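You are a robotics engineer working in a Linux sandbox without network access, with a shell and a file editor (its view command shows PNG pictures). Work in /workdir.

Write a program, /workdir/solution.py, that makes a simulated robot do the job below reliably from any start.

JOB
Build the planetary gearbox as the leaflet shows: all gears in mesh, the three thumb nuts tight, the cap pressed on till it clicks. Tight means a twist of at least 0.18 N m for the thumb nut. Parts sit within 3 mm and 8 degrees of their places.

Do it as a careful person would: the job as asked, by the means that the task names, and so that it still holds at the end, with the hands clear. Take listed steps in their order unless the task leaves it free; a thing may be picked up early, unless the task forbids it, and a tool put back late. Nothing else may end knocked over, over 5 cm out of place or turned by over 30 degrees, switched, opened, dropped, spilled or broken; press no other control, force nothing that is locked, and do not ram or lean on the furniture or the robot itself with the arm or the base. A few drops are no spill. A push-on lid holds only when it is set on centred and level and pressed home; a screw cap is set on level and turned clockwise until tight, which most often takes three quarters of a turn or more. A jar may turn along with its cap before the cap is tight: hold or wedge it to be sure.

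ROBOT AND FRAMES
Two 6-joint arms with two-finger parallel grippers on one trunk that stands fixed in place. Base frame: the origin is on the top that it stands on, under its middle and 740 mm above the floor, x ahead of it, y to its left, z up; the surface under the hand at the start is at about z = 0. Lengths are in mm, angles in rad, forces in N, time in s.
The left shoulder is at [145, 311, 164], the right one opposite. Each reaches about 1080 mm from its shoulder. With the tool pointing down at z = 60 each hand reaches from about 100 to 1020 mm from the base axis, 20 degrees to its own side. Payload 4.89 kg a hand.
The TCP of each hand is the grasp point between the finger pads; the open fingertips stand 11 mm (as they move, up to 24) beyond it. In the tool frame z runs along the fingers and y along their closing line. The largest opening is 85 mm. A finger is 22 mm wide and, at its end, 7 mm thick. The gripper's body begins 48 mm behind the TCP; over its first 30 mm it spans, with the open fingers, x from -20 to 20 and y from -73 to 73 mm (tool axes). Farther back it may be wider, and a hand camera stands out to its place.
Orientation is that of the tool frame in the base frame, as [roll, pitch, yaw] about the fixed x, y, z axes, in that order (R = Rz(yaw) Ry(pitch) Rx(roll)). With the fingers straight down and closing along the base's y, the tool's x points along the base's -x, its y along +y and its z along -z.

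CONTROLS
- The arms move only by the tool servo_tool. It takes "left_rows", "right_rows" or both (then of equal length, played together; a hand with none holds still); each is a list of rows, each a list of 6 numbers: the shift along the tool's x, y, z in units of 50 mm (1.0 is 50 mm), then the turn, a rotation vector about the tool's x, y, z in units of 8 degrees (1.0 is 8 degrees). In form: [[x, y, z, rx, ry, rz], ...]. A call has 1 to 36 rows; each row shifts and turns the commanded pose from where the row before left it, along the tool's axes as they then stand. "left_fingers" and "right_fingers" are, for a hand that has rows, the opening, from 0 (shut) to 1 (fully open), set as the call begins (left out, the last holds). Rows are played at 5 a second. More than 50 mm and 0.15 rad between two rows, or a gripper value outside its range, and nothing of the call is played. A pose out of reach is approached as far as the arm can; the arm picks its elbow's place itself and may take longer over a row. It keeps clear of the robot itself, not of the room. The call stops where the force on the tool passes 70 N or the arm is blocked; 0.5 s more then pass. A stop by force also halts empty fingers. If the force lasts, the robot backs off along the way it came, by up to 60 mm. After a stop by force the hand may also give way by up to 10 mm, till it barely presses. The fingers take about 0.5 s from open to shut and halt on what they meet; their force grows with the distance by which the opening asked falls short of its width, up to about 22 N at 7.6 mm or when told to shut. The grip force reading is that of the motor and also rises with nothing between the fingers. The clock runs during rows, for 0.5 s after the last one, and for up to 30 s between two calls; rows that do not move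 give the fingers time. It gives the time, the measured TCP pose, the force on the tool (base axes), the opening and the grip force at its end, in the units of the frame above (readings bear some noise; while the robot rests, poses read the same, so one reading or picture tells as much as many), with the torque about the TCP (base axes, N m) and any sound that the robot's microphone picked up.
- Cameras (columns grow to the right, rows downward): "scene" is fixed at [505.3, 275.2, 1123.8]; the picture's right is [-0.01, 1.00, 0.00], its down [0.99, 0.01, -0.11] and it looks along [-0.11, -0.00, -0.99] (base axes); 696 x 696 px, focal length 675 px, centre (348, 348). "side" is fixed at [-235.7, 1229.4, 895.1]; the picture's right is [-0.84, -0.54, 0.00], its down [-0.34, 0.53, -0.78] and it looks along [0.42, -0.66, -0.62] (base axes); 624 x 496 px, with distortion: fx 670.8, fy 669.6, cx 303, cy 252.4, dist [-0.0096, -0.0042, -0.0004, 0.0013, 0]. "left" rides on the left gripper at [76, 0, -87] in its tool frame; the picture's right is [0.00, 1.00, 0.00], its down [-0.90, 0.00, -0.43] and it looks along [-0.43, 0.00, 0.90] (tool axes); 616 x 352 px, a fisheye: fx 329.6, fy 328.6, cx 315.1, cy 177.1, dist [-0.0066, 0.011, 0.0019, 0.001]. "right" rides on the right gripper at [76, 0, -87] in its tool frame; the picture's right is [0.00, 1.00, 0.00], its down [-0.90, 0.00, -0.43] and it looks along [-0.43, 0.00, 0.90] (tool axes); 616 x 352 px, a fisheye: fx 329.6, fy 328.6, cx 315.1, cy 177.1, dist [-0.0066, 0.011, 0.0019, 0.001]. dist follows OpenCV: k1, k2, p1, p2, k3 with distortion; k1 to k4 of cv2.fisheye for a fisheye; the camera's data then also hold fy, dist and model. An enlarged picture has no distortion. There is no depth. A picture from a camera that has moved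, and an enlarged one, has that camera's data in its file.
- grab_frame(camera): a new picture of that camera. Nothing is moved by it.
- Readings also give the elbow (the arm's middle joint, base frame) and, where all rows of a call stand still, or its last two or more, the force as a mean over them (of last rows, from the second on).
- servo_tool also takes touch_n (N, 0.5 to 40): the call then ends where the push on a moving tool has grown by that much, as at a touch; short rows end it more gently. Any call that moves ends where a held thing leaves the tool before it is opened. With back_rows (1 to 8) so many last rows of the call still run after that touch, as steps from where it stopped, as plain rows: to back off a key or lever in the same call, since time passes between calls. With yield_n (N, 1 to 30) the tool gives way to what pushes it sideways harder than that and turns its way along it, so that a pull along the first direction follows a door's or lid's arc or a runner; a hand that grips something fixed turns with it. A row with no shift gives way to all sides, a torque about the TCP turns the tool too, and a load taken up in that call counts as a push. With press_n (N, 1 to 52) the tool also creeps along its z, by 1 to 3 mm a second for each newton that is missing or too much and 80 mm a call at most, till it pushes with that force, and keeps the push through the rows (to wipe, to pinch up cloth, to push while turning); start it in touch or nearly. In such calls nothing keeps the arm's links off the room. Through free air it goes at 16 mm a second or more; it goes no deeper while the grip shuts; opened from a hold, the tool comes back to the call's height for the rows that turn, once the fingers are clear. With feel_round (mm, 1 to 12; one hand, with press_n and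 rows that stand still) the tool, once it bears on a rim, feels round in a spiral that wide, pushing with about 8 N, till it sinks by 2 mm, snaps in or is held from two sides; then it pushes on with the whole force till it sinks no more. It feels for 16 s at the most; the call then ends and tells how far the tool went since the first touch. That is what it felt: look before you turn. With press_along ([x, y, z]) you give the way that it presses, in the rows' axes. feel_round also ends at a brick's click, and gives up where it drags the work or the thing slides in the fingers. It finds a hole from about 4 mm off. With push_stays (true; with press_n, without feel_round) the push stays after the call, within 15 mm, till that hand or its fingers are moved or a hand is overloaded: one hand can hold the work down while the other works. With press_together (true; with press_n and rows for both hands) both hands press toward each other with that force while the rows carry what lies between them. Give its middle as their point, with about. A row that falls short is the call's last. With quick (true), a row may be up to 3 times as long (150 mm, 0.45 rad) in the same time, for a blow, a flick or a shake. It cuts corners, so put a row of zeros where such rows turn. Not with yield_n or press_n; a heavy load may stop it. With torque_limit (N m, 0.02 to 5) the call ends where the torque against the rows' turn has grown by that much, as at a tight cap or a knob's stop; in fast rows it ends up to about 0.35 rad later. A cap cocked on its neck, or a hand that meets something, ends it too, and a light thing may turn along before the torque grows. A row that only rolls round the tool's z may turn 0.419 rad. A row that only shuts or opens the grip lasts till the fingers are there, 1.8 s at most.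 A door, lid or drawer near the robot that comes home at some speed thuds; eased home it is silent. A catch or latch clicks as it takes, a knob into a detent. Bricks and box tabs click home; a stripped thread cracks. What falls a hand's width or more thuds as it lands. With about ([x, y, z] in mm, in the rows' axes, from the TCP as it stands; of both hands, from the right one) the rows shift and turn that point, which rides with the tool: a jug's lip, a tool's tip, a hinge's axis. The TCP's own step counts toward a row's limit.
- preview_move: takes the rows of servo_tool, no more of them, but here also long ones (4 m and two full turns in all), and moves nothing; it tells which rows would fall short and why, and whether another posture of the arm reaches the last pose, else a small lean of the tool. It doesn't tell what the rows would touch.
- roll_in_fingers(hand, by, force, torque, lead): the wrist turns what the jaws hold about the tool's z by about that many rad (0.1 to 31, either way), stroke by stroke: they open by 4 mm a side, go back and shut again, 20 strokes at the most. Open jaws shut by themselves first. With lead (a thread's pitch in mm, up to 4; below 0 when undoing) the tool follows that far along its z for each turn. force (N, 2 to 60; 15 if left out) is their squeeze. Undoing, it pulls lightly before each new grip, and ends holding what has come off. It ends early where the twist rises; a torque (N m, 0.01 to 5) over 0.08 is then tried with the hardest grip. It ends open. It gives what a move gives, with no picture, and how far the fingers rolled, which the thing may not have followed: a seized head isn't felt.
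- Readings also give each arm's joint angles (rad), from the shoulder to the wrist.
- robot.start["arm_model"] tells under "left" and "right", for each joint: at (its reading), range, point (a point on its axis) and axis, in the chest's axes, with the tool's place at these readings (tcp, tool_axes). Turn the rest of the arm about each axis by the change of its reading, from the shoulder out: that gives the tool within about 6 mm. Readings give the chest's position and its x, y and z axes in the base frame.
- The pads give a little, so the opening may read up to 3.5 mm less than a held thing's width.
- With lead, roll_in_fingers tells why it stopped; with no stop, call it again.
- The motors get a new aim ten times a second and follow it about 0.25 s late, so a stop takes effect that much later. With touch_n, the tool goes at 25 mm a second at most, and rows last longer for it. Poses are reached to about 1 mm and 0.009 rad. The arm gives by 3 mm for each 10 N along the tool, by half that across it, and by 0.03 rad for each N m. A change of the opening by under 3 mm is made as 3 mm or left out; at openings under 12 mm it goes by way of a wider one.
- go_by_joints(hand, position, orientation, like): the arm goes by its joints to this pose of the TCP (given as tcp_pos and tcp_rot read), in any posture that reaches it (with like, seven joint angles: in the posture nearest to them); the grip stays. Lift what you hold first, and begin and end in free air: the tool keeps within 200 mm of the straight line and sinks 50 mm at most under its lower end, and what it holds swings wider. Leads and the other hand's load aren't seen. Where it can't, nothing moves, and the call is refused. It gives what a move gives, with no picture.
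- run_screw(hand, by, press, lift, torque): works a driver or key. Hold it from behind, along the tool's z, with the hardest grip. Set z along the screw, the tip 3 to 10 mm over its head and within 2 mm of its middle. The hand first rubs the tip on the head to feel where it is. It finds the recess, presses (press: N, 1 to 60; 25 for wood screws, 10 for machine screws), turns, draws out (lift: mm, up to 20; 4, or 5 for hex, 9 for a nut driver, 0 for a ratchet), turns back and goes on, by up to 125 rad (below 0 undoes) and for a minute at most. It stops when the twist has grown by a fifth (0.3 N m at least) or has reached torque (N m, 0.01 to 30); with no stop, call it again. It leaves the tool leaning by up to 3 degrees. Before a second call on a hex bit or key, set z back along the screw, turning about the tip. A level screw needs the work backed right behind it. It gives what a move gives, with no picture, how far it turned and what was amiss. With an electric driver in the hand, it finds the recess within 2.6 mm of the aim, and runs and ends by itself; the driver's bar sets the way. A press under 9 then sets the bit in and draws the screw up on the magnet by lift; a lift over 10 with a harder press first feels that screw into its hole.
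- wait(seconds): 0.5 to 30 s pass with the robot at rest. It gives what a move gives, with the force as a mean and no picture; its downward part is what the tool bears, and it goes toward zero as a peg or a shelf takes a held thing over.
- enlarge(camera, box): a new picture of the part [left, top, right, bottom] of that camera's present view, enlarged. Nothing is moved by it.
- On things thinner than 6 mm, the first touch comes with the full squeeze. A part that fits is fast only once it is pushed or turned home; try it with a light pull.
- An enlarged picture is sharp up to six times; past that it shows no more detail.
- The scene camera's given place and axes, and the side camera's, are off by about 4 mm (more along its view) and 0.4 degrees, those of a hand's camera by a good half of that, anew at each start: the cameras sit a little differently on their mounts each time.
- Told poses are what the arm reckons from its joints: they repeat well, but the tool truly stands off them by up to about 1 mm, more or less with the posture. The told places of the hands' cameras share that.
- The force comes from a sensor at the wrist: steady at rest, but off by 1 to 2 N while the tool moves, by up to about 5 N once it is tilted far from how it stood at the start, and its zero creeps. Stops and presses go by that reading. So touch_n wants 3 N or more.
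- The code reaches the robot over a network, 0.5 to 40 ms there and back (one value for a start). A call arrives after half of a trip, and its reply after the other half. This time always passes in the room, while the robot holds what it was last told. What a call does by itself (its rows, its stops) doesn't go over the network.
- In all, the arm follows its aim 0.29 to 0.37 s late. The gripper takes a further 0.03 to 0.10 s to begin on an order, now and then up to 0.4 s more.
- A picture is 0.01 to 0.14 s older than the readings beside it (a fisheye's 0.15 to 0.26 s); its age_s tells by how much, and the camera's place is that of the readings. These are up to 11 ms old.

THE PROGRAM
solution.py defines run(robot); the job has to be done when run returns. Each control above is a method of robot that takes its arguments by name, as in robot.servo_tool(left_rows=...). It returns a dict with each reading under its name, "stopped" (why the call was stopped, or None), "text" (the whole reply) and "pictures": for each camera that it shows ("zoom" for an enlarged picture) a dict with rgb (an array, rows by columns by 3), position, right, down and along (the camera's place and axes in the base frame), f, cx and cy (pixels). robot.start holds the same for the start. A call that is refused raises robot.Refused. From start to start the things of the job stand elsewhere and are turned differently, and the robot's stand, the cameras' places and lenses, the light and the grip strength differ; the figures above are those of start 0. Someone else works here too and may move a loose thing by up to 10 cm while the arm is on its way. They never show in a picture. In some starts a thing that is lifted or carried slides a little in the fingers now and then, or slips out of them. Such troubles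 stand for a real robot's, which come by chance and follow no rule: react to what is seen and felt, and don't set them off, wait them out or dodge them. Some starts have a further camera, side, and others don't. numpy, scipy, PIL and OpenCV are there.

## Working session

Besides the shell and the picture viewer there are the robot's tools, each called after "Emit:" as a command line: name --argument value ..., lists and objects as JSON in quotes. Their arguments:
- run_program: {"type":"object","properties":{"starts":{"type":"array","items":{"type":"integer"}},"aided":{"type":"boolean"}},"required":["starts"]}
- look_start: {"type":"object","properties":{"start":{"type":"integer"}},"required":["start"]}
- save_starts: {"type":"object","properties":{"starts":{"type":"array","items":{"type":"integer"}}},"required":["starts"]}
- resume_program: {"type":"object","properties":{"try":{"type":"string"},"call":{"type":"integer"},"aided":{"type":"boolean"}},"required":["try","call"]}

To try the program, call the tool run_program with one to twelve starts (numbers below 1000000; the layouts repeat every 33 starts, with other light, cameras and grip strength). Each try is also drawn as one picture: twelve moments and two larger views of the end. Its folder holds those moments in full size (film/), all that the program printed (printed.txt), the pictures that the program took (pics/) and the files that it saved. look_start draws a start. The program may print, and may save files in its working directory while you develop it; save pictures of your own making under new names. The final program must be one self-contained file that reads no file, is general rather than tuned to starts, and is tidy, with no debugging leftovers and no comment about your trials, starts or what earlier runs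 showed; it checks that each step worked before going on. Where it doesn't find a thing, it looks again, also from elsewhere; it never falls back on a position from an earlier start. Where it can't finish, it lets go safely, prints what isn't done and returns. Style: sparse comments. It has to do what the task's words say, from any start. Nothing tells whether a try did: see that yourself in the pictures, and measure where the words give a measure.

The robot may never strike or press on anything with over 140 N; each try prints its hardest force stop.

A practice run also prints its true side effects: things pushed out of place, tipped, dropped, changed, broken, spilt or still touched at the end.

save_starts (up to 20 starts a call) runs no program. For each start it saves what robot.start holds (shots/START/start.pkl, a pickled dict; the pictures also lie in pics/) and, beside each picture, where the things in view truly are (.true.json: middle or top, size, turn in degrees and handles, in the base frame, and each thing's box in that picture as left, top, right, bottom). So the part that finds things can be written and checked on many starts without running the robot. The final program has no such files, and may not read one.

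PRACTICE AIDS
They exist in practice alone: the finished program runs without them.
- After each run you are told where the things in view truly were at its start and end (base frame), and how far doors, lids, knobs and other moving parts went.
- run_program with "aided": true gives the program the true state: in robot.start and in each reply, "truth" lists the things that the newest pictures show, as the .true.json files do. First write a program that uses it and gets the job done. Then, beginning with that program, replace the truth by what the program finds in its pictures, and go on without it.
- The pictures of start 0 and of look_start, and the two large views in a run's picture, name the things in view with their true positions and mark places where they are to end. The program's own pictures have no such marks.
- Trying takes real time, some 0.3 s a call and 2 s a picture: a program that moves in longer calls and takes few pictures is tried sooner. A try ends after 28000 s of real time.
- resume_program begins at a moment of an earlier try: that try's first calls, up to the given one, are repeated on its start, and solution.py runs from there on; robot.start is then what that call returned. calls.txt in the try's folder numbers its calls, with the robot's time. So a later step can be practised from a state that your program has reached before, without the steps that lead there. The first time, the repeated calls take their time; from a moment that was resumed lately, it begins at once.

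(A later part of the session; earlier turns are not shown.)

```bash
cd /workdir && wc src/*.py && cat build.py off.py probe.py
```

```text
   89   251  1895 src/a_geo.py
  124   753  6225 src/b_shape.py
  109   510  3800 src/c_parts.py
  183  1202  9085 src/d_view.py
   88   676  4628 src/e_reach.py
  150   844  7270 src/f_arm.py
  122   583  5415 src/g_bench.py
  221  1369 12328 src/h_cell.py
   17    96   908 src/z_dev.py
 1103  6284 51554 total
import glob,sys,re
final='final' in sys.argv
s=''.join(open(f).read() for f in sorted(glob.glob('/workdir/src/*.py')) if not (final and 'z_dev' in f))
if final: s=''.join(l for l in s.splitlines(True) if not l.rstrip().endswith('# dev'))
for a in sys.argv[1:]:
    if a.endswith('.py'): s+='\n\n'+open(a).read()
compile(s,'solution.py','exec')
open('/workdir/solution.py','w').write(s); print(len(s.splitlines()),'lines')
import os,glob,json
os.environ['OFFLINE']='1'
exec(''.join(open(f).read() for f in sorted(glob.glob('/workdir/src/*.py'))))
from PIL import Image, ImageDraw
def records(run):
    out=[]
    with open(glob.glob(f'/workdir/runs/{run}/views.pkl')[0],'rb') as f:
        while True:
            try: out.append(pickle.load(f))
            except Exception: return out
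def mkview(d):
    v=View(dict(rgb=cv2.imdecode(np.frombuffer(d['jpg'],'u1'),1),f=d['f'],cx=d['middle'][0],cy=d['middle'][1]),d['eye'],d['axes']); v.tool=d['tool']; v.d=d; v.wood=d.get('wood'); v.name=d['name']
    return v
def views(run): return [mkview(d) for d in records(run)]
NAMES={'gearbox base':('base',(0,-5.3)),'ring gear':('ring',(0,-6.75)),'output carrier':('output carrier',(0,7.5)),'middle carrier':('middle carrier',(0,7.5)),'planet gear':('planet',(0,0)),'sun gear':('sun',(0,0)),'gearbox lid':('lid',(0,-6.75)),'ball bearing':('bearing',(0,0)),'gearbox crank':('crank',(-16,0))}
def truth(s):
    th={}
    for f in glob.glob(f'/workdir/shots/{s%33}/pics/*.true.json'):
        for t in json.load(open(f))['things']:
            k,o=NAMES[t['name']]; th[k,tuple(t['centre'])]=(k,upright((*t['centre'][:2],t['foot_top_z'][0]),t['yaw']*DEG)@frame((*o,0)))
    return list(th.values())
def show(ims,cols=4,size=None,out='view/m.png',labels=None):
    ims=[Image.fromarray(np.asarray(i)) if not isinstance(i,Image.Image) else i for i in ims]
    if size: ims=[i.resize((int(i.width*size/max(i.size)),int(i.height*size/max(i.size))),Image.LANCZOS) for i in ims]
    w=max(i.width for i in ims);h=max(i.height for i in ims); cols=min(cols,len(ims))
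    W=Image.new('RGB',(w*cols,h*((len(ims)+cols-1)//cols)))
    for k,i in enumerate(ims):
        i=i.convert('RGB')
        if labels: ImageDraw.Draw(i).text((3,3),str(labels[k]),fill='magenta',font_size=15,stroke_width=1,stroke_fill='black')
        W.paste(i,(w*(k%cols),h*(k//cols)))
    W.save('/workdir/'+out)
def overlay(v,*items):
    im=v.rgb.copy()
    for kind,T in items:
        for u in v.project(apply(T,v.edges(SHAPES[kind],T)[0])): cv2.circle(im,(int(u[0]*8-4),int(u[1]*8-4)),10,(0,255,255),-1,cv2.LINE_AA,3)
    return im
def run(robot):
    c=Cell(robot); c.survey()
    for t in c.things: log('THING',t.name,t.place,yaw_of(t.pose)/DEG)
    log('missing',c.missing())
    for a in c.arms[::-1]: c.calibrate(a)
    pickle.dump(dict(things=[(t.name,t.pose) for t in c.things],filled=c.clutter.filled,mount=[a.mount for a in c.arms]),open('state.pkl','wb'))
```

```bash
cd /workdir && cat src/a_geo.py src/b_shape.py src/c_parts.py
```

```text
"""Builds the two-stage planetary gearbox. Lengths are in mm, angles in rad."""
import functools
import itertools

import cv2
import numpy as np
from scipy import ndimage
from scipy.optimize import least_squares
from scipy.spatial.transform import Rotation

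cv2.setNumThreads(1)
DEG = np.pi / 180
UP = np.array([0.0, 0.0, 1.0])


# ---------------------------------------------------------------- frames

def unit(v):
    v = np.asarray(v, float)
    return v / (np.linalg.norm(v, axis=-1, keepdims=True) + 1e-12)


def wrap(angle, period=2 * np.pi):
    return (angle + period / 2) % period - period / 2


def polar(r, angle, z=0.0):
    return np.stack(np.broadcast_arrays(r * np.cos(angle), r * np.sin(angle), z), -1).astype(float)


def turn(rotvec):
    return cv2.Rodrigues(np.asarray(rotvec, float))[0]


def rotvec(R):
    return Rotation.from_matrix(R[:3, :3]).as_rotvec()


def frame(p=(0, 0, 0), R=np.eye(3)):
    T = np.eye(4)
    T[:3, :3], T[:3, 3] = R, p
    return T


def upright(p=(0, 0, 0), yaw=0.0):
    return frame(p, turn(UP * yaw))


def downward(p=(0, 0, 0), yaw=0.0):
    """Tool pose with the fingers straight down and the hand camera on the side of yaw."""
    return frame(p, turn(UP * yaw) @ np.diag([1.0, -1.0, -1.0]))


def inverse(T):
    return frame(-T[:3, :3].T @ T[:3, 3], T[:3, :3].T)


def apply(T, P):
    return np.asarray(P, float) @ T[:3, :3].T + T[:3, 3]


def shifted(T, by):
    return frame(T[:3, 3] + by, T[:3, :3])


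def at_height(T, z):
    return shifted(T, UP * (z - T[2, 3]))


def turned_about(T, point, vec):
    R = turn(vec)
    return frame(point + R @ (T[:3, 3] - point), R @ T[:3, :3])


def yaw_of(T):
    return np.arctan2(T[1, 0], T[0, 0])


def tilt_of(T):
    return np.arccos(np.clip(T[2, 2], -1, 1))


def heading(v):
    return np.arctan2(v[1], v[0])


def flat_gap(a, b):
    return float(np.hypot(a[0] - b[0], a[1] - b[1]))


# ---------------------------------------------------------------- shapes of the parts

class Shape:
    """Edges of a part, with height maps of its top and underside to tell which edges are hidden."""
    CELL = 0.2

    def __init__(self, radius, height, fold, spacing):
        self.radius, self.height, self.fold, self.spacing = radius, height, fold, spacing
        self.half = int(radius / self.CELL) + 4
        n = 2 * self.half + 1
        self.top, self.under = np.full((n, n), -99, 'f4'), np.full((n, n), 999, 'f4')
        self.points, self.tangents, self.walls, self.marks = np.zeros((0, 3)), np.zeros((0, 3)), [], []

    def grid(self):
        axis = (np.arange(2 * self.half + 1, dtype='f4') - self.half) * self.CELL
        return np.meshgrid(axis, axis, indexing='ij', sparse=True)

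    def solid(self, inside, low, high):
        self.top = np.where(inside, np.maximum(self.top, high), self.top).astype('f4')
        self.under = np.where(inside, np.minimum(self.under, low), self.under).astype('f4')

    def edge(self, points, tangents):
        self.points = np.vstack([self.points, points])
        self.tangents = np.vstack([self.tangents, np.broadcast_to(tangents, np.shape(points))])

    def between(self, a, b):
        a, b = np.asarray(a, float), np.asarray(b, float)
        n = max(1, round(np.linalg.norm(b - a) / self.spacing))
        return a + (np.arange(n)[:, None] + 0.5) / n * (b - a)

    def line(self, a, b):
        self.edge(self.between(a, b), unit(np.subtract(b, a)))

    def circle(self, r, z, at=(0, 0, 0)):
        n = 6 * max(2, round(r / self.spacing))
        angles = np.arange(n) * 2 * np.pi / n
        self.edge(polar(r, angles, z) + at, polar(1, angles + np.pi / 2))

    def mark(self, colour, r, z, at=(0, 0, 0)):
        self.marks.append((colour, polar(r, np.arange(24) * 15 * DEG, z) + at))
        return self

    def lathe(self, profile, at=(0, 0, 0)):
        """Body of revolution; the profile (r, z) runs from the outer foot up and inward."""
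        x, y = self.grid()
        r = np.hypot(x - at[0], y - at[1])
        radii, heights = np.array(profile, float)[::-1].T
        self.solid((r >= radii[0]) & (r <= radii[-1]), heights.min(),
                   np.interp(r, radii + 1e-6 * np.arange(len(radii)), heights))
        for radius, z in profile:
            if radius > 0:
                self.circle(radius, z, at)
        for (r0, z0), (r1, z1) in zip(profile, profile[1:]):
            if r0 == r1 and z1 > z0:
                self.walls.append((np.asarray(at, float), r0, z0, z1))

    def prism(self, corners, low, high):
        corners = np.asarray(corners)[:, :2]
        mask = np.zeros(self.top.shape, 'u1')
        cv2.fillPoly(mask, [np.round((corners[:, ::-1] / self.CELL + self.half) * 16).astype('i4')], 1, shift=4)
        self.solid(mask > 0, low, high)
        for z in (low, high):
            for a, b in zip(corners, np.roll(corners, -1, 0)):
                self.line([*a, z], [*b, z])

    def teeth(self, count, phase, flank, low, high, roof):
        """Teeth with roof-shaped ends; the flank lists (radius, half width) from the inside out."""
        x, y = self.grid()
        r, off = np.hypot(x, y), wrap(np.arctan2(y, x) - phase, 2 * np.pi / count)
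        along, across = r * np.cos(off), abs(r * np.sin(off))
        radii, widths = np.array(flank).T
        width = np.interp(along, radii, widths, left=-1, right=-1)
        drop = roof * across / np.maximum(width, 0.1)
        self.solid(across <= width, low + drop, high - drop)
        for k in range(count):
            T = upright(yaw=phase + k * 2 * np.pi / count)
            self.line(*apply(T, [(radii[0], 0, high), (radii[-1], 0, high)]))
            for side, z in itertools.product((-1, 1), (low + roof, high - roof)):
                for (r0, w0), (r1, w1) in zip(flank, flank[1:]):
                    self.line(*apply(T, [(r0, side * w0, z), (r1, side * w1, z)]))

    def inside(self, P, slack=0.0):
        i, j = (np.clip(np.rint(P[..., k] / self.CELL).astype(int) + self.half, 0, 2 * self.half) for k in (0, 1))
        return (P[..., 2] < self.top[i, j] - slack) & (P[..., 2] > self.under[i, j] + slack)

    def finish(self):
        side = np.cross(self.tangents, UP) * 0.45
        real = ~(self.inside(self.points + side, -0.05) & self.inside(self.points - side, -0.05))
        self.points, self.tangents = self.points[real], self.tangents[real]
        return self

    def hides(self, P, eye):
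        rays, bound = unit(eye - P), np.hypot(self.radius, self.height / 2)
        to_middle = UP * self.height / 2 - P
        nearest = (to_middle * rays).sum(1)
        near = (np.linalg.norm(to_middle - nearest[:, None] * rays, axis=1) < bound) & (nearest > -bound)
        hidden = np.zeros(len(P), bool)
        if near.any():
            starts, rays = (P + rays * (nearest - bound).clip(0)[:, None])[near].astype('f4'), rays[near].astype('f4')
            reach = min(2 * bound, ((self.height - starts[:, 2]) / rays[:, 2].clip(0.01)).max())
            steps = np.r_[0.8:6:0.6, 6:max(reach, 0) + 7:1.5].astype('f4')
            hidden[near] = self.inside(starts[:, None] + rays[:, None] * steps[:, None], 0.15).any(1)
        return hidden

    def cloud(self):
        return self.points[np.unique(np.round(self.points / 4), axis=0, return_index=True)[1]]

    def edges(self, eye):
        """Points and tangents of the edges that are seen from eye, in the part's own frame."""
        points, tangents = [self.points], [self.tangents]
        for at, r, low, high in self.walls:
            gap = flat_gap(eye, at)
            if gap > r + 0.15 * abs(eye[2]):
                for side in (-1, 1):
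                    foot = at + polar(r, heading(eye - at) + side * np.arccos(r / gap))
                    points.append(self.between(foot + UP * low, foot + UP * high))
                    tangents.append(np.broadcast_to(UP, points[-1].shape))
        points, tangents = np.vstack(points), np.vstack(tangents)
        side = unit(np.cross(tangents, eye - points)) * 0.3
        seen = ~(self.hides(points + side, eye) & self.hides(points - side, eye))
        return points[seen], tangents[seen]



POSTS = np.radians([90, 210, 330])
PINS = np.radians([30, 150, 270])
FLANK = [(11.8, 1.88), (14, 2.04), (15.5, 1.62), (17.2, 0.76)]


def base_shape():
    s = Shape(70, 109, 3, 2.5)
    s.lathe([(55, 35.5), (55, 45.8), (48, 45.8), (48, 43.4), (15.15, 43.4), (14.15, 42.4), (14.15, 38.4), (7.95, 38.4)])
    for at in polar(60, POSTS):
        s.lathe([(8.9, 10), (8.9, 45.8), (2.9, 45.8), (2.9, 107.3), (2, 108.4), (0, 108.4)], at)
    return s.finish().mark('dull', 51.5, 45.8)


def bearing_shape():
    s = Shape(14, 8, 0, 1.5)
    s.lathe([(14, 0.3), (14, 7.8), (6.1, 7.8)])
    s.finish()
    s.circle(11.7, 8)
    s.circle(8.2, 8)
    return s.mark('red', 10, 8)


def carrier_shape(plate, geared):
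    s = Shape(38, plate + 21.2, 3, 2)
    top = plate + 5
    s.lathe([(16, plate), (16, top), (6, top), (6, top + 13.65), (4.6, top + 15.1), (0, top + 15.1)])
    for angle in PINS:
        s.prism(apply(upright(yaw=angle), [(5, -8, 0), (30, -8, 0), (30, 8, 0), (5, 8, 0)]), plate, top)
        s.lathe([(8, plate), (8, top), (4, top), (4, top + 14.8), (2.82, top + 16.2), (0, top + 16.2)], polar(30, angle))
    if geared:
        s.teeth(12, 0, FLANK, 0, 10, 2.1)
    stem = 11.5 if geared else 6
    s.lathe([(stem, 0), (stem, plate), (0, plate)])
    return s.finish().mark('green' if geared else 'red', 12, top)


def ring_shape():
    s = Shape(69, 23.6, 3, 3)
    s.lathe([(55, 0), (55, 23.6), (48, 23.6)])
    for at in polar(60, POSTS):
        s.lathe([(8.45, 0), (8.45, 23.6), (3.3, 23.6)], at)
    s.teeth(36, 0, [(42.8, 0.65), (48, 3.3)], 3.5, 17.5, 2.8)
    return s.finish().mark('blue', 51.5, 23.6)


def planet_shape():
    s = Shape(17.5, 18, 12, 1.5)
    s.teeth(12, 0, FLANK, 0, 10, 2.1)
    s.lathe([(11.9, 0), (11.9, 9.5), (8, 9.5), (8, 17.5), (7.57, 18), (4.26, 18)])
    return s.finish().mark('yellow', 9.5, 9.5)


def sun_shape():
    s = Shape(17.5, 56, 6, 1.5)
    s.teeth(12, 0, FLANK, 0, 10, 2.1)
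    s.lathe([(11.3, 0), (11.3, 17), (5.8, 17), (5.8, 36.2), (0, 36.2)])
    s.prism(polar(5.7, np.arange(6) * 60 * DEG), 36.2, 46.6)
    s.lathe([(3.63, 46.6), (3.63, 55), (2.6, 56), (0, 56)])
    return s.finish().mark('orange', 8.5, 17)


def lid_shape():
    s = Shape(69, 15, 3, 2.5)
    s.lathe([(55, 0), (55, 5), (19, 5), (19, 15), (15.1, 15), (14.15, 14), (14.15, 10), (7.4, 10)])
    for at in polar(60, POSTS):
        s.lathe([(8.85, 0), (8.85, 5), (3.4, 5)], at)
    return s.finish().mark('dull', 17, 15)


def nut_shape():
    s = Shape(13.1, 17, 8, 1.2)
    angles = np.arange(64) * np.pi / 32
    s.prism(polar(12.25 + 0.8 * np.cos(8 * angles), angles), 7, 17)
    s.lathe([(7.2, 0), (7.2, 7), (0, 7)])
    s.finish()
    s.circle(4.5, 17)
    s.circle(3.3, 17)
    return s.mark('grey', 8.5, 17)


def crank_shape():
    s = Shape(44, 32, 1, 1.5)
    s.lathe([(11, 0), (11, 12), (0, 12)])
    s.prism([(8, -6.9), (42.6, -6.9), (42.6, 6.9), (8, 6.9)], 0, 6.6)
    s.lathe([(7, 6.6), (7, 29.7), (5, 32), (0, 32)], (36, 0, 0))
    s.finish()
    for a, b in itertools.pairwise(polar(5.95, np.arange(7) * 60 * DEG, 12)):
        s.line(a, b)
    return s.mark('grey', 8.5, 12).mark('red', 3, 30, (36, 0, 0))


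def cap_shape():
    s = Shape(9, 12, 0, 1.2)
    s.lathe([(9, 0), (9, 10), (7, 12), (0, 12)])
    return s.finish().mark('white', 4.5, 12)


def holder_shape():
    s = Shape(19.5, 31, 0, 2)
    s.lathe([(19.5, 0), (19.5, 31), (7, 31)])
    return s.finish().mark('dull', 13, 31)


SHAPES = {'base': base_shape(), 'bearing': bearing_shape(), 'output carrier': carrier_shape(25.5, False),
          'middle carrier': carrier_shape(18.8, True), 'ring': ring_shape(), 'planet': planet_shape(),
          'sun': sun_shape(), 'lid': lid_shape(), 'nut': nut_shape(), 'crank': crank_shape(), 'cap': cap_shape(),
          'holder': holder_shape()}
```

```bash
cd /workdir && cat src/d_view.py src/e_reach.py
```

```text
# ---------------------------------------------------------------- pictures and pose fitting

OPPONENT = np.array([[0.45, 0.45, 0.45], [0.9, -0.9, 0.0], [0.5, 0.5, -1.0]], 'f4')


class View:
    """A pinhole picture with its camera's place and axes (rows: right, down, along)."""

    def __init__(self, picture, eye=None, axes=None):
        self.rgb = np.ascontiguousarray(picture['rgb'])
        self.eye = np.asarray(picture['position'] if eye is None else eye, float)
        self.axes = unit([picture[k] for k in ('right', 'down', 'along')]) if axes is None else axes
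        self.f = picture['f']
        self.middle = np.array([picture['cx'], picture['cy']], float)
        self.screens, self.tool, self.wood = [], None, None

    def smooth(self):
        return cv2.GaussianBlur(cv2.transform(self.rgb.astype('f4'), OPPONENT), (0, 0), 0.9)

    def grain(self):
        return grain_of(cv2.GaussianBlur(self.smooth, (0, 0), 0.8))

    def hues(self):
        r, g, b = np.moveaxis(np.log(cv2.GaussianBlur(self.rgb.astype('f4'), (0, 0), 0.8) + 8), 2, 0)
        return np.dstack([r - g, g - b, g])

    def wood_hue(self):
        spots = np.mgrid[100:560:10, -600:600:10, 0:1].reshape(3, -1).T
        hues = sample(self.hues, self.project(spots[self.shows(spots)])[None])[0]
        return np.median(hues[hues[:, 1] >= np.percentile(hues[:, 1], 85) - 0.22], 0)

    def colours(self):
        """Masks of the colours, judged against the wood of the bench."""
        u, v, light = np.moveaxis(self.hues - self.wood, 2, 0)
        masks = {'yellow': (v > 0.4) & (u < 0.15) & (u > -0.35), 'orange': (v > 0.3) & (u > 0.22) & (v > 0.7 * u),
                 'green': (u < -0.45) & (v > -0.25), 'blue': (v < -0.62) & (u < 0),
                 'red': (u - 0.55 * v > 0.2) & (v < 0.7 * u)}
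        plain = ~np.logical_or.reduce(list(masks.values()))
        dull = plain & ((v < -0.2) | (light < -0.8))
        return {**masks, 'dull': dull, 'grey': dull & (light < -0.15), 'white': dull & (light > -0.3),
                'wood': plain & ~dull}

    def share(self, colour, P):
        """How many of the points in view have this colour."""
        P = P[self.shows(P)]
        return float(self.mask_at(self.colours[colour], P).mean()) if len(P) else 0.0

    def mask_at(self, mask, P):
        u, v = np.moveaxis(self.project(P).clip(0, np.array(mask.shape[::-1]) - 1).astype(int), -1, 0)
        return mask[v, u]

    def project(self, P):
        d = (np.asarray(P, float) - self.eye) @ self.axes.T
        return self.middle + self.f * d[..., :2] / np.maximum(d[..., 2:], 1.0)

    def on_plane(self, uv, z):
        d = (np.asarray(uv, float) - self.middle) / self.f @ self.axes[:2] + self.axes[2]
        return self.eye + d * (z - self.eye[2]) / d[..., 2:]

    def scale(self, P):
        return self.f / max((P - self.eye) @ self.axes[2], 1.0)

    def covers(self, P, border=4):
        uv = self.project(P)
        return ((uv > border) & (uv < np.array(self.rgb.shape[1::-1]) - border)).all(-1)

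    def shows(self, P):
        seen = self.covers(P)
        for screen in self.screens:
            seen &= ~screen(P, self.eye)
        return seen

    def edges(self, shape, T):
        P, along = shape.edges(apply(inverse(T), self.eye))
        seen = self.shows(apply(T, P))
        return P[seen], along[seen]

    def trace(self, T, P, along):
        uv = self.project(apply(T, P))
        return uv, unit(self.project(apply(T, P + 0.05 * along)) - uv)[:, ::-1] * [1, -1]

    def snap(self, uv, normal, reach):
        """Offset along each normal to the likeliest edge in the picture, and that edge's contrast."""
        steps = np.arange(-np.ceil(reach) - 1.5, np.ceil(reach) + 1.6, 0.5)
        line = uv[:, None] + steps[:, None] * normal[:, None]
        beside = (normal[:, ::-1] * [1, -1])[:, None]
        colour = sum(sample(self.smooth, line + k * beside) for k in (-1.5, 0, 1.5)) / 3
        slope = np.linalg.norm(colour[:, 2:] - colour[:, :-2], axis=2)
        a, b, c, steps = slope[:, :-2], slope[:, 1:-1], slope[:, 2:], steps[2:-2]
        merit = np.where((b > a) & (b >= c), np.sqrt(b) * np.exp(-0.7 * (steps / reach) ** 2), 0)
        pick = np.arange(len(uv)), merit.argmax(1)
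        a, b, c = a[pick], b[pick], c[pick]
        offset = steps[pick[1]] + np.clip(0.25 * (a - c) / (a - 2 * b + c - 1e-6), -0.5, 0.5)
        return offset, np.where(merit[pick] > 0, b, 0)


def sample(image, uv):
    uv = (uv - 0.5).astype('f4')
    return cv2.remap(image, uv[..., 0], uv[..., 1], cv2.INTER_LINEAR, borderMode=cv2.BORDER_REPLICATE)



def fit(shape, view, T, spread, axes=np.eye(3), reaches=(1.6, 1.0, 0.6, 0.4, 0.3), prior=None, pivot=(0, 0, 0)):
    """Moves a pose until the shape's edges lie on the picture's; gives it and the share of edges that do.

    spread tells how far the pose may be from prior: mm along the axes, then degrees about them.
    """
    prior = T if prior is None else prior
    spread = np.asarray(spread, float) * [1, 1, 1, DEG, DEG, DEG]
    for step, reach in enumerate(reaches):
        if step in (0, len(reaches) - 2):
            P, along = view.edges(shape, T)
        if len(P) < 12:
            return T, 0.0
        centre = apply(T, pivot)
        scale = view.scale(centre)
        pixels = max(reach * scale, 1.2 + 2.5 * reach)
        uv, normal = view.trace(T, P, along)
        offset, contrast = view.snap(uv, normal, pixels)
        strength = contrast ** 2 / (contrast ** 2 + 6)
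        weight = strength / (1 + (2.5 * offset / pixels) ** 2) * 60 / len(P) / max(0.1 * scale, 0.5) ** 2
        world = apply(T, P)
        slant = ((uv - view.middle) * normal).sum(1, keepdims=True) / view.f
        pull = (normal @ view.axes[:2] - slant * view.axes[2]) * view.f / ((world - view.eye) @ view.axes[2:].T)
        J = np.hstack([pull @ axes, np.cross(world - centre, pull) @ axes]) * spread
        away = np.r_[(centre - apply(prior, pivot)) @ axes, rotvec(T[:3, :3] @ prior[:3, :3].T) @ axes]
        away = np.divide(away, spread, out=np.zeros(6), where=spread > 0)
        change = spread * np.linalg.solve(J.T @ (J * weight[:, None]) + np.eye(6), J.T @ (weight * offset) - away)
        T = shifted(turned_about(T, centre, axes @ change[3:]), axes @ change[:3])
    return T, agreement(view, *view.trace(T, P, along), max(0.3 * scale, 1.0))


def agreement(view, uv, normal, slack):
    """From 0 for chance to 1 where a clear edge runs the right way through every point."""
    spots = uv[:, None] + np.linspace(-slack, slack, 3)[:, None] * normal[:, None]
    return float((sample(view.grain, spots).mean(1) * doubled(normal)).sum(1).mean())


def doubled(normal):
    return np.stack([normal[:, 0] ** 2 - normal[:, 1] ** 2, 2 * normal[:, 0] * normal[:, 1]], 1)


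def grain_of(image):
    """The direction of the edges at each pixel, as a vector of twice the angle that fades with contrast."""
    gx, gy = (cv2.Sobel(image, cv2.CV_32F, *d, scale=1 / 4) for d in ((1, 0), (0, 1)))
    xx, yy, xy = (gx * gx).sum(2), (gy * gy).sum(2), (gx * gy).sum(2)
    return np.dstack([xx - yy, 2 * xy]) / (xx + yy + 1.5 * np.median(xx + yy) + 2)[..., None]


def search(shape, view, poses, span, coloured=True):
    """Slides each pose level by up to span; gives the best match of each, best first, as (score, pose)."""
    scale = view.scale(poses[0][:3, 3])
    shrink = min(1.0, 6.5 / np.sqrt(shape.radius) / scale)

    def small(image):
        return cv2.resize(image.astype('f4'), None, fx=shrink, fy=shrink, interpolation=cv2.INTER_AREA)
    marks = shape.marks if coloured else []
    layers = np.dstack([grain_of(small(view.smooth)), *(small(view.colours[colour]) for colour, _ in marks)])
    slide, half = int(span * scale * shrink) + 1, int(np.hypot(shape.radius, shape.height) * scale * shrink * 1.2)
    layers, found = cv2.GaussianBlur(layers, (0, 0), 0.6), []
    for T in poses:
        P, along = view.edges(shape, T)
        centre = apply(T, UP * shape.height / 2)
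        corner = np.floor(view.project(centre) * shrink).astype(int) - half
        template = np.zeros((2 * half + 1, 2 * half + 1, layers.shape[2]), 'f4')

        def stamp(uv, layer, values):
            u, v = (np.floor(uv * shrink).astype(int) - corner).clip(0, 2 * half).T
            np.add.at(template[..., layer], (v, u), values)
        uv, normal = view.trace(T, P, along)
        stamp(uv, slice(2), doubled(normal) / max(len(P), 20))
        for k, (_, spots) in enumerate(marks):
            stamp(view.project(apply(T, spots)), 2 + k, 0.3 / len(spots) / len(marks))
        window = cv2.warpAffine(layers, np.c_[np.eye(2), slide - corner], (2 * (half + slide) + 1,) * 2)
        _, score, _, at = cv2.minMaxLoc(cv2.matchTemplate(window, template, cv2.TM_CCORR))
        moved = view.on_plane(view.project(centre) + (np.array(at) - slide) / shrink, centre[2])
        found.append((score, shifted(T, moved - centre)))
    return sorted(found, key=lambda match: -match[0])


# ---------------------------------------------------------------- where the arms can go

def tip_length(opening):
    return float(np.interp(opening, [0, 20, 40, 55, 70, 85], [23.7, 23.9, 22.4, 20.1, 16.4, 10.9]))


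def hand_boxes(opening):
    """The gripper and its camera as boxes (low corner, high corner) in the tool frame; fingers first."""
    a, t = opening / 2, tip_length(opening)
    finger = [((-11, a, t - 38), (11, a + 7, t)), ((-7.5, a, t - 44), (7.5, a + 14, t - 6.5)),
              ((-13.5, a, t - 60), (13.5, a + 35, t - 44)), ((-19, 0.8 * a, t - 75), (19, 0.7 * a + 47, t - 58))]
    mirrored = [((x0, -y1, z0), (x1, -y0, z1)) for (x0, y0, z0), (x1, y1, z1) in finger]
    knuckle = 64 + 0.22 * a
    return np.array([*finger, *mirrored, ((-20, -knuckle, -90), (20, knuckle, t - 73)),
                     ((-55, -25, -125), (0, 25, -83)), ((0, -25, -125), (98, 25, -83))], float)


def box_gap(poses, boxes, balls):
    """For each tool pose, the least distance of the boxes from the balls (x, y, z, radius)."""
    if not balls.size:
        return np.full(len(poses), 1e3)
    local = ((balls[..., :3] - poses[:, None, :3, 3]) @ poses[:, :3, :3]).astype('f4')
    least = np.inf
    for low, high in boxes.astype('f4'):
        x, y, z = np.moveaxis(np.maximum(low - local, local - high), -1, 0)
        outside = np.sqrt(x.clip(0) ** 2 + y.clip(0) ** 2 + z.clip(0) ** 2)
        least = np.minimum(least, outside + np.maximum(np.maximum(x, y), z).clip(None, 0))
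    return (least - balls[..., 3]).min(1)


def ball_gap(a, b):
    if not b.size:
        return np.full(len(a), 1e3)
    p, q = a[..., :3], b[..., :3]
    square = (p * p).sum(-1)[..., None] + (q * q).sum(-1)[..., None, :] - 2 * p @ np.swapaxes(q, -1, -2)
    return (np.sqrt(square.clip(0)) - a[..., 3:] - b[..., None, :, 3]).min((1, 2))


def capsule(a, b, radius, count):
    a, b = np.broadcast_arrays(np.asarray(a, float), b)
    centres = np.linspace(a, b, count, axis=-2)
    return np.concatenate([centres, np.full((*centres.shape[:-1], 1), radius)], -1)


MAST = np.vstack([capsule((0, 0, 0), (0, 0, 25), 56, 2), capsule((0, 0, 94), (-80, 0, 94), 28, 4),
                  capsule((-30, 0, 100), (-115, 0, 840), 25, 24), capsule((-120, -40, 850), (-120, 40, 850), 70, 2)])


class Posture:
    """The arm's links, as balls, for a batch of tool poses."""

    def __init__(self, foot, poses):
        side = -np.sign(foot[1])
        tool_x, tool_z, tcp = poses[:, :3, 0], poses[:, :3, 2], poses[:, :3, 3]
        wrist = tcp - 242 * tool_z
        offset = (wrist - foot).T
        self.heading = heading(offset) - side * np.arcsin(134 / np.hypot(*offset[:2]).clip(134))
        ahead, left = polar(1, self.heading), polar(1, self.heading + np.pi / 2)
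        axis = unit(np.cross(tool_z, left))
        inward, hip, knee = side * left, foot + 164 * UP, wrist - 100 * axis
        out, rise = ((knee - hip) * ahead).sum(1), knee[:, 2] - hip[2]
        span = np.hypot(out, rise)
        lean = np.arctan2(out, rise) - np.arccos(((425 ** 2 - 392 ** 2 + span ** 2) / (850 * span)).clip(-1, 1))
        elbow = hip + 425 * (ahead * np.sin(lean)[:, None] + UP * np.cos(lean)[:, None])
        self.roll = np.arctan2((np.cross(axis, tool_x) * tool_z).sum(1), -(axis * tool_x).sum(1))
        self.joint_room = np.minimum.reduce([812 - span, span - 122, (172 * DEG - abs(self.roll)) * 200,
                                             (0.97 - abs((tool_z * left).sum(1))) * 300])
        self.upper = np.concatenate([
            capsule(foot + 0 * ahead, foot + 30 * UP, 76, 2), capsule(foot + 70 * UP + 0 * ahead, hip + 18 * UP, 73, 4),
            capsule(hip + 50 * inward, hip + 148 * inward, 72, 4),
            capsule(hip + 138 * inward, elbow + 138 * inward, 57, 11)], 1)
        self.middle = np.concatenate([
            capsule(elbow + 7 * inward, elbow + 158 * inward, 68, 5),
            capsule(elbow + 7 * inward, knee - 127 * inward, 42, 10)], 1)
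        self.lower = np.concatenate([
            capsule(knee - 148 * inward, knee, 44, 6), capsule(knee - 20 * axis, wrist, 44, 5),
            capsule(wrist - 20 * tool_z, tcp - 115 * tool_z, 41, 6)], 1)
        self.balls = np.concatenate([self.upper, self.middle, self.lower], 1)
        self.hand = capsule(tcp - 20 * tool_z, tcp - 90 * tool_z + 25 * tool_x, 80, 2)
        self.poses = poses

    def own_gap(self, boxes):
        return np.minimum(ball_gap(self.lower, self.upper) - 20, box_gap(self.poses, boxes, self.upper) - 7)

    def gap(self, boxes, balls):
        return np.minimum(ball_gap(self.balls[:, 6:], balls), box_gap(self.poses, boxes, balls))
```

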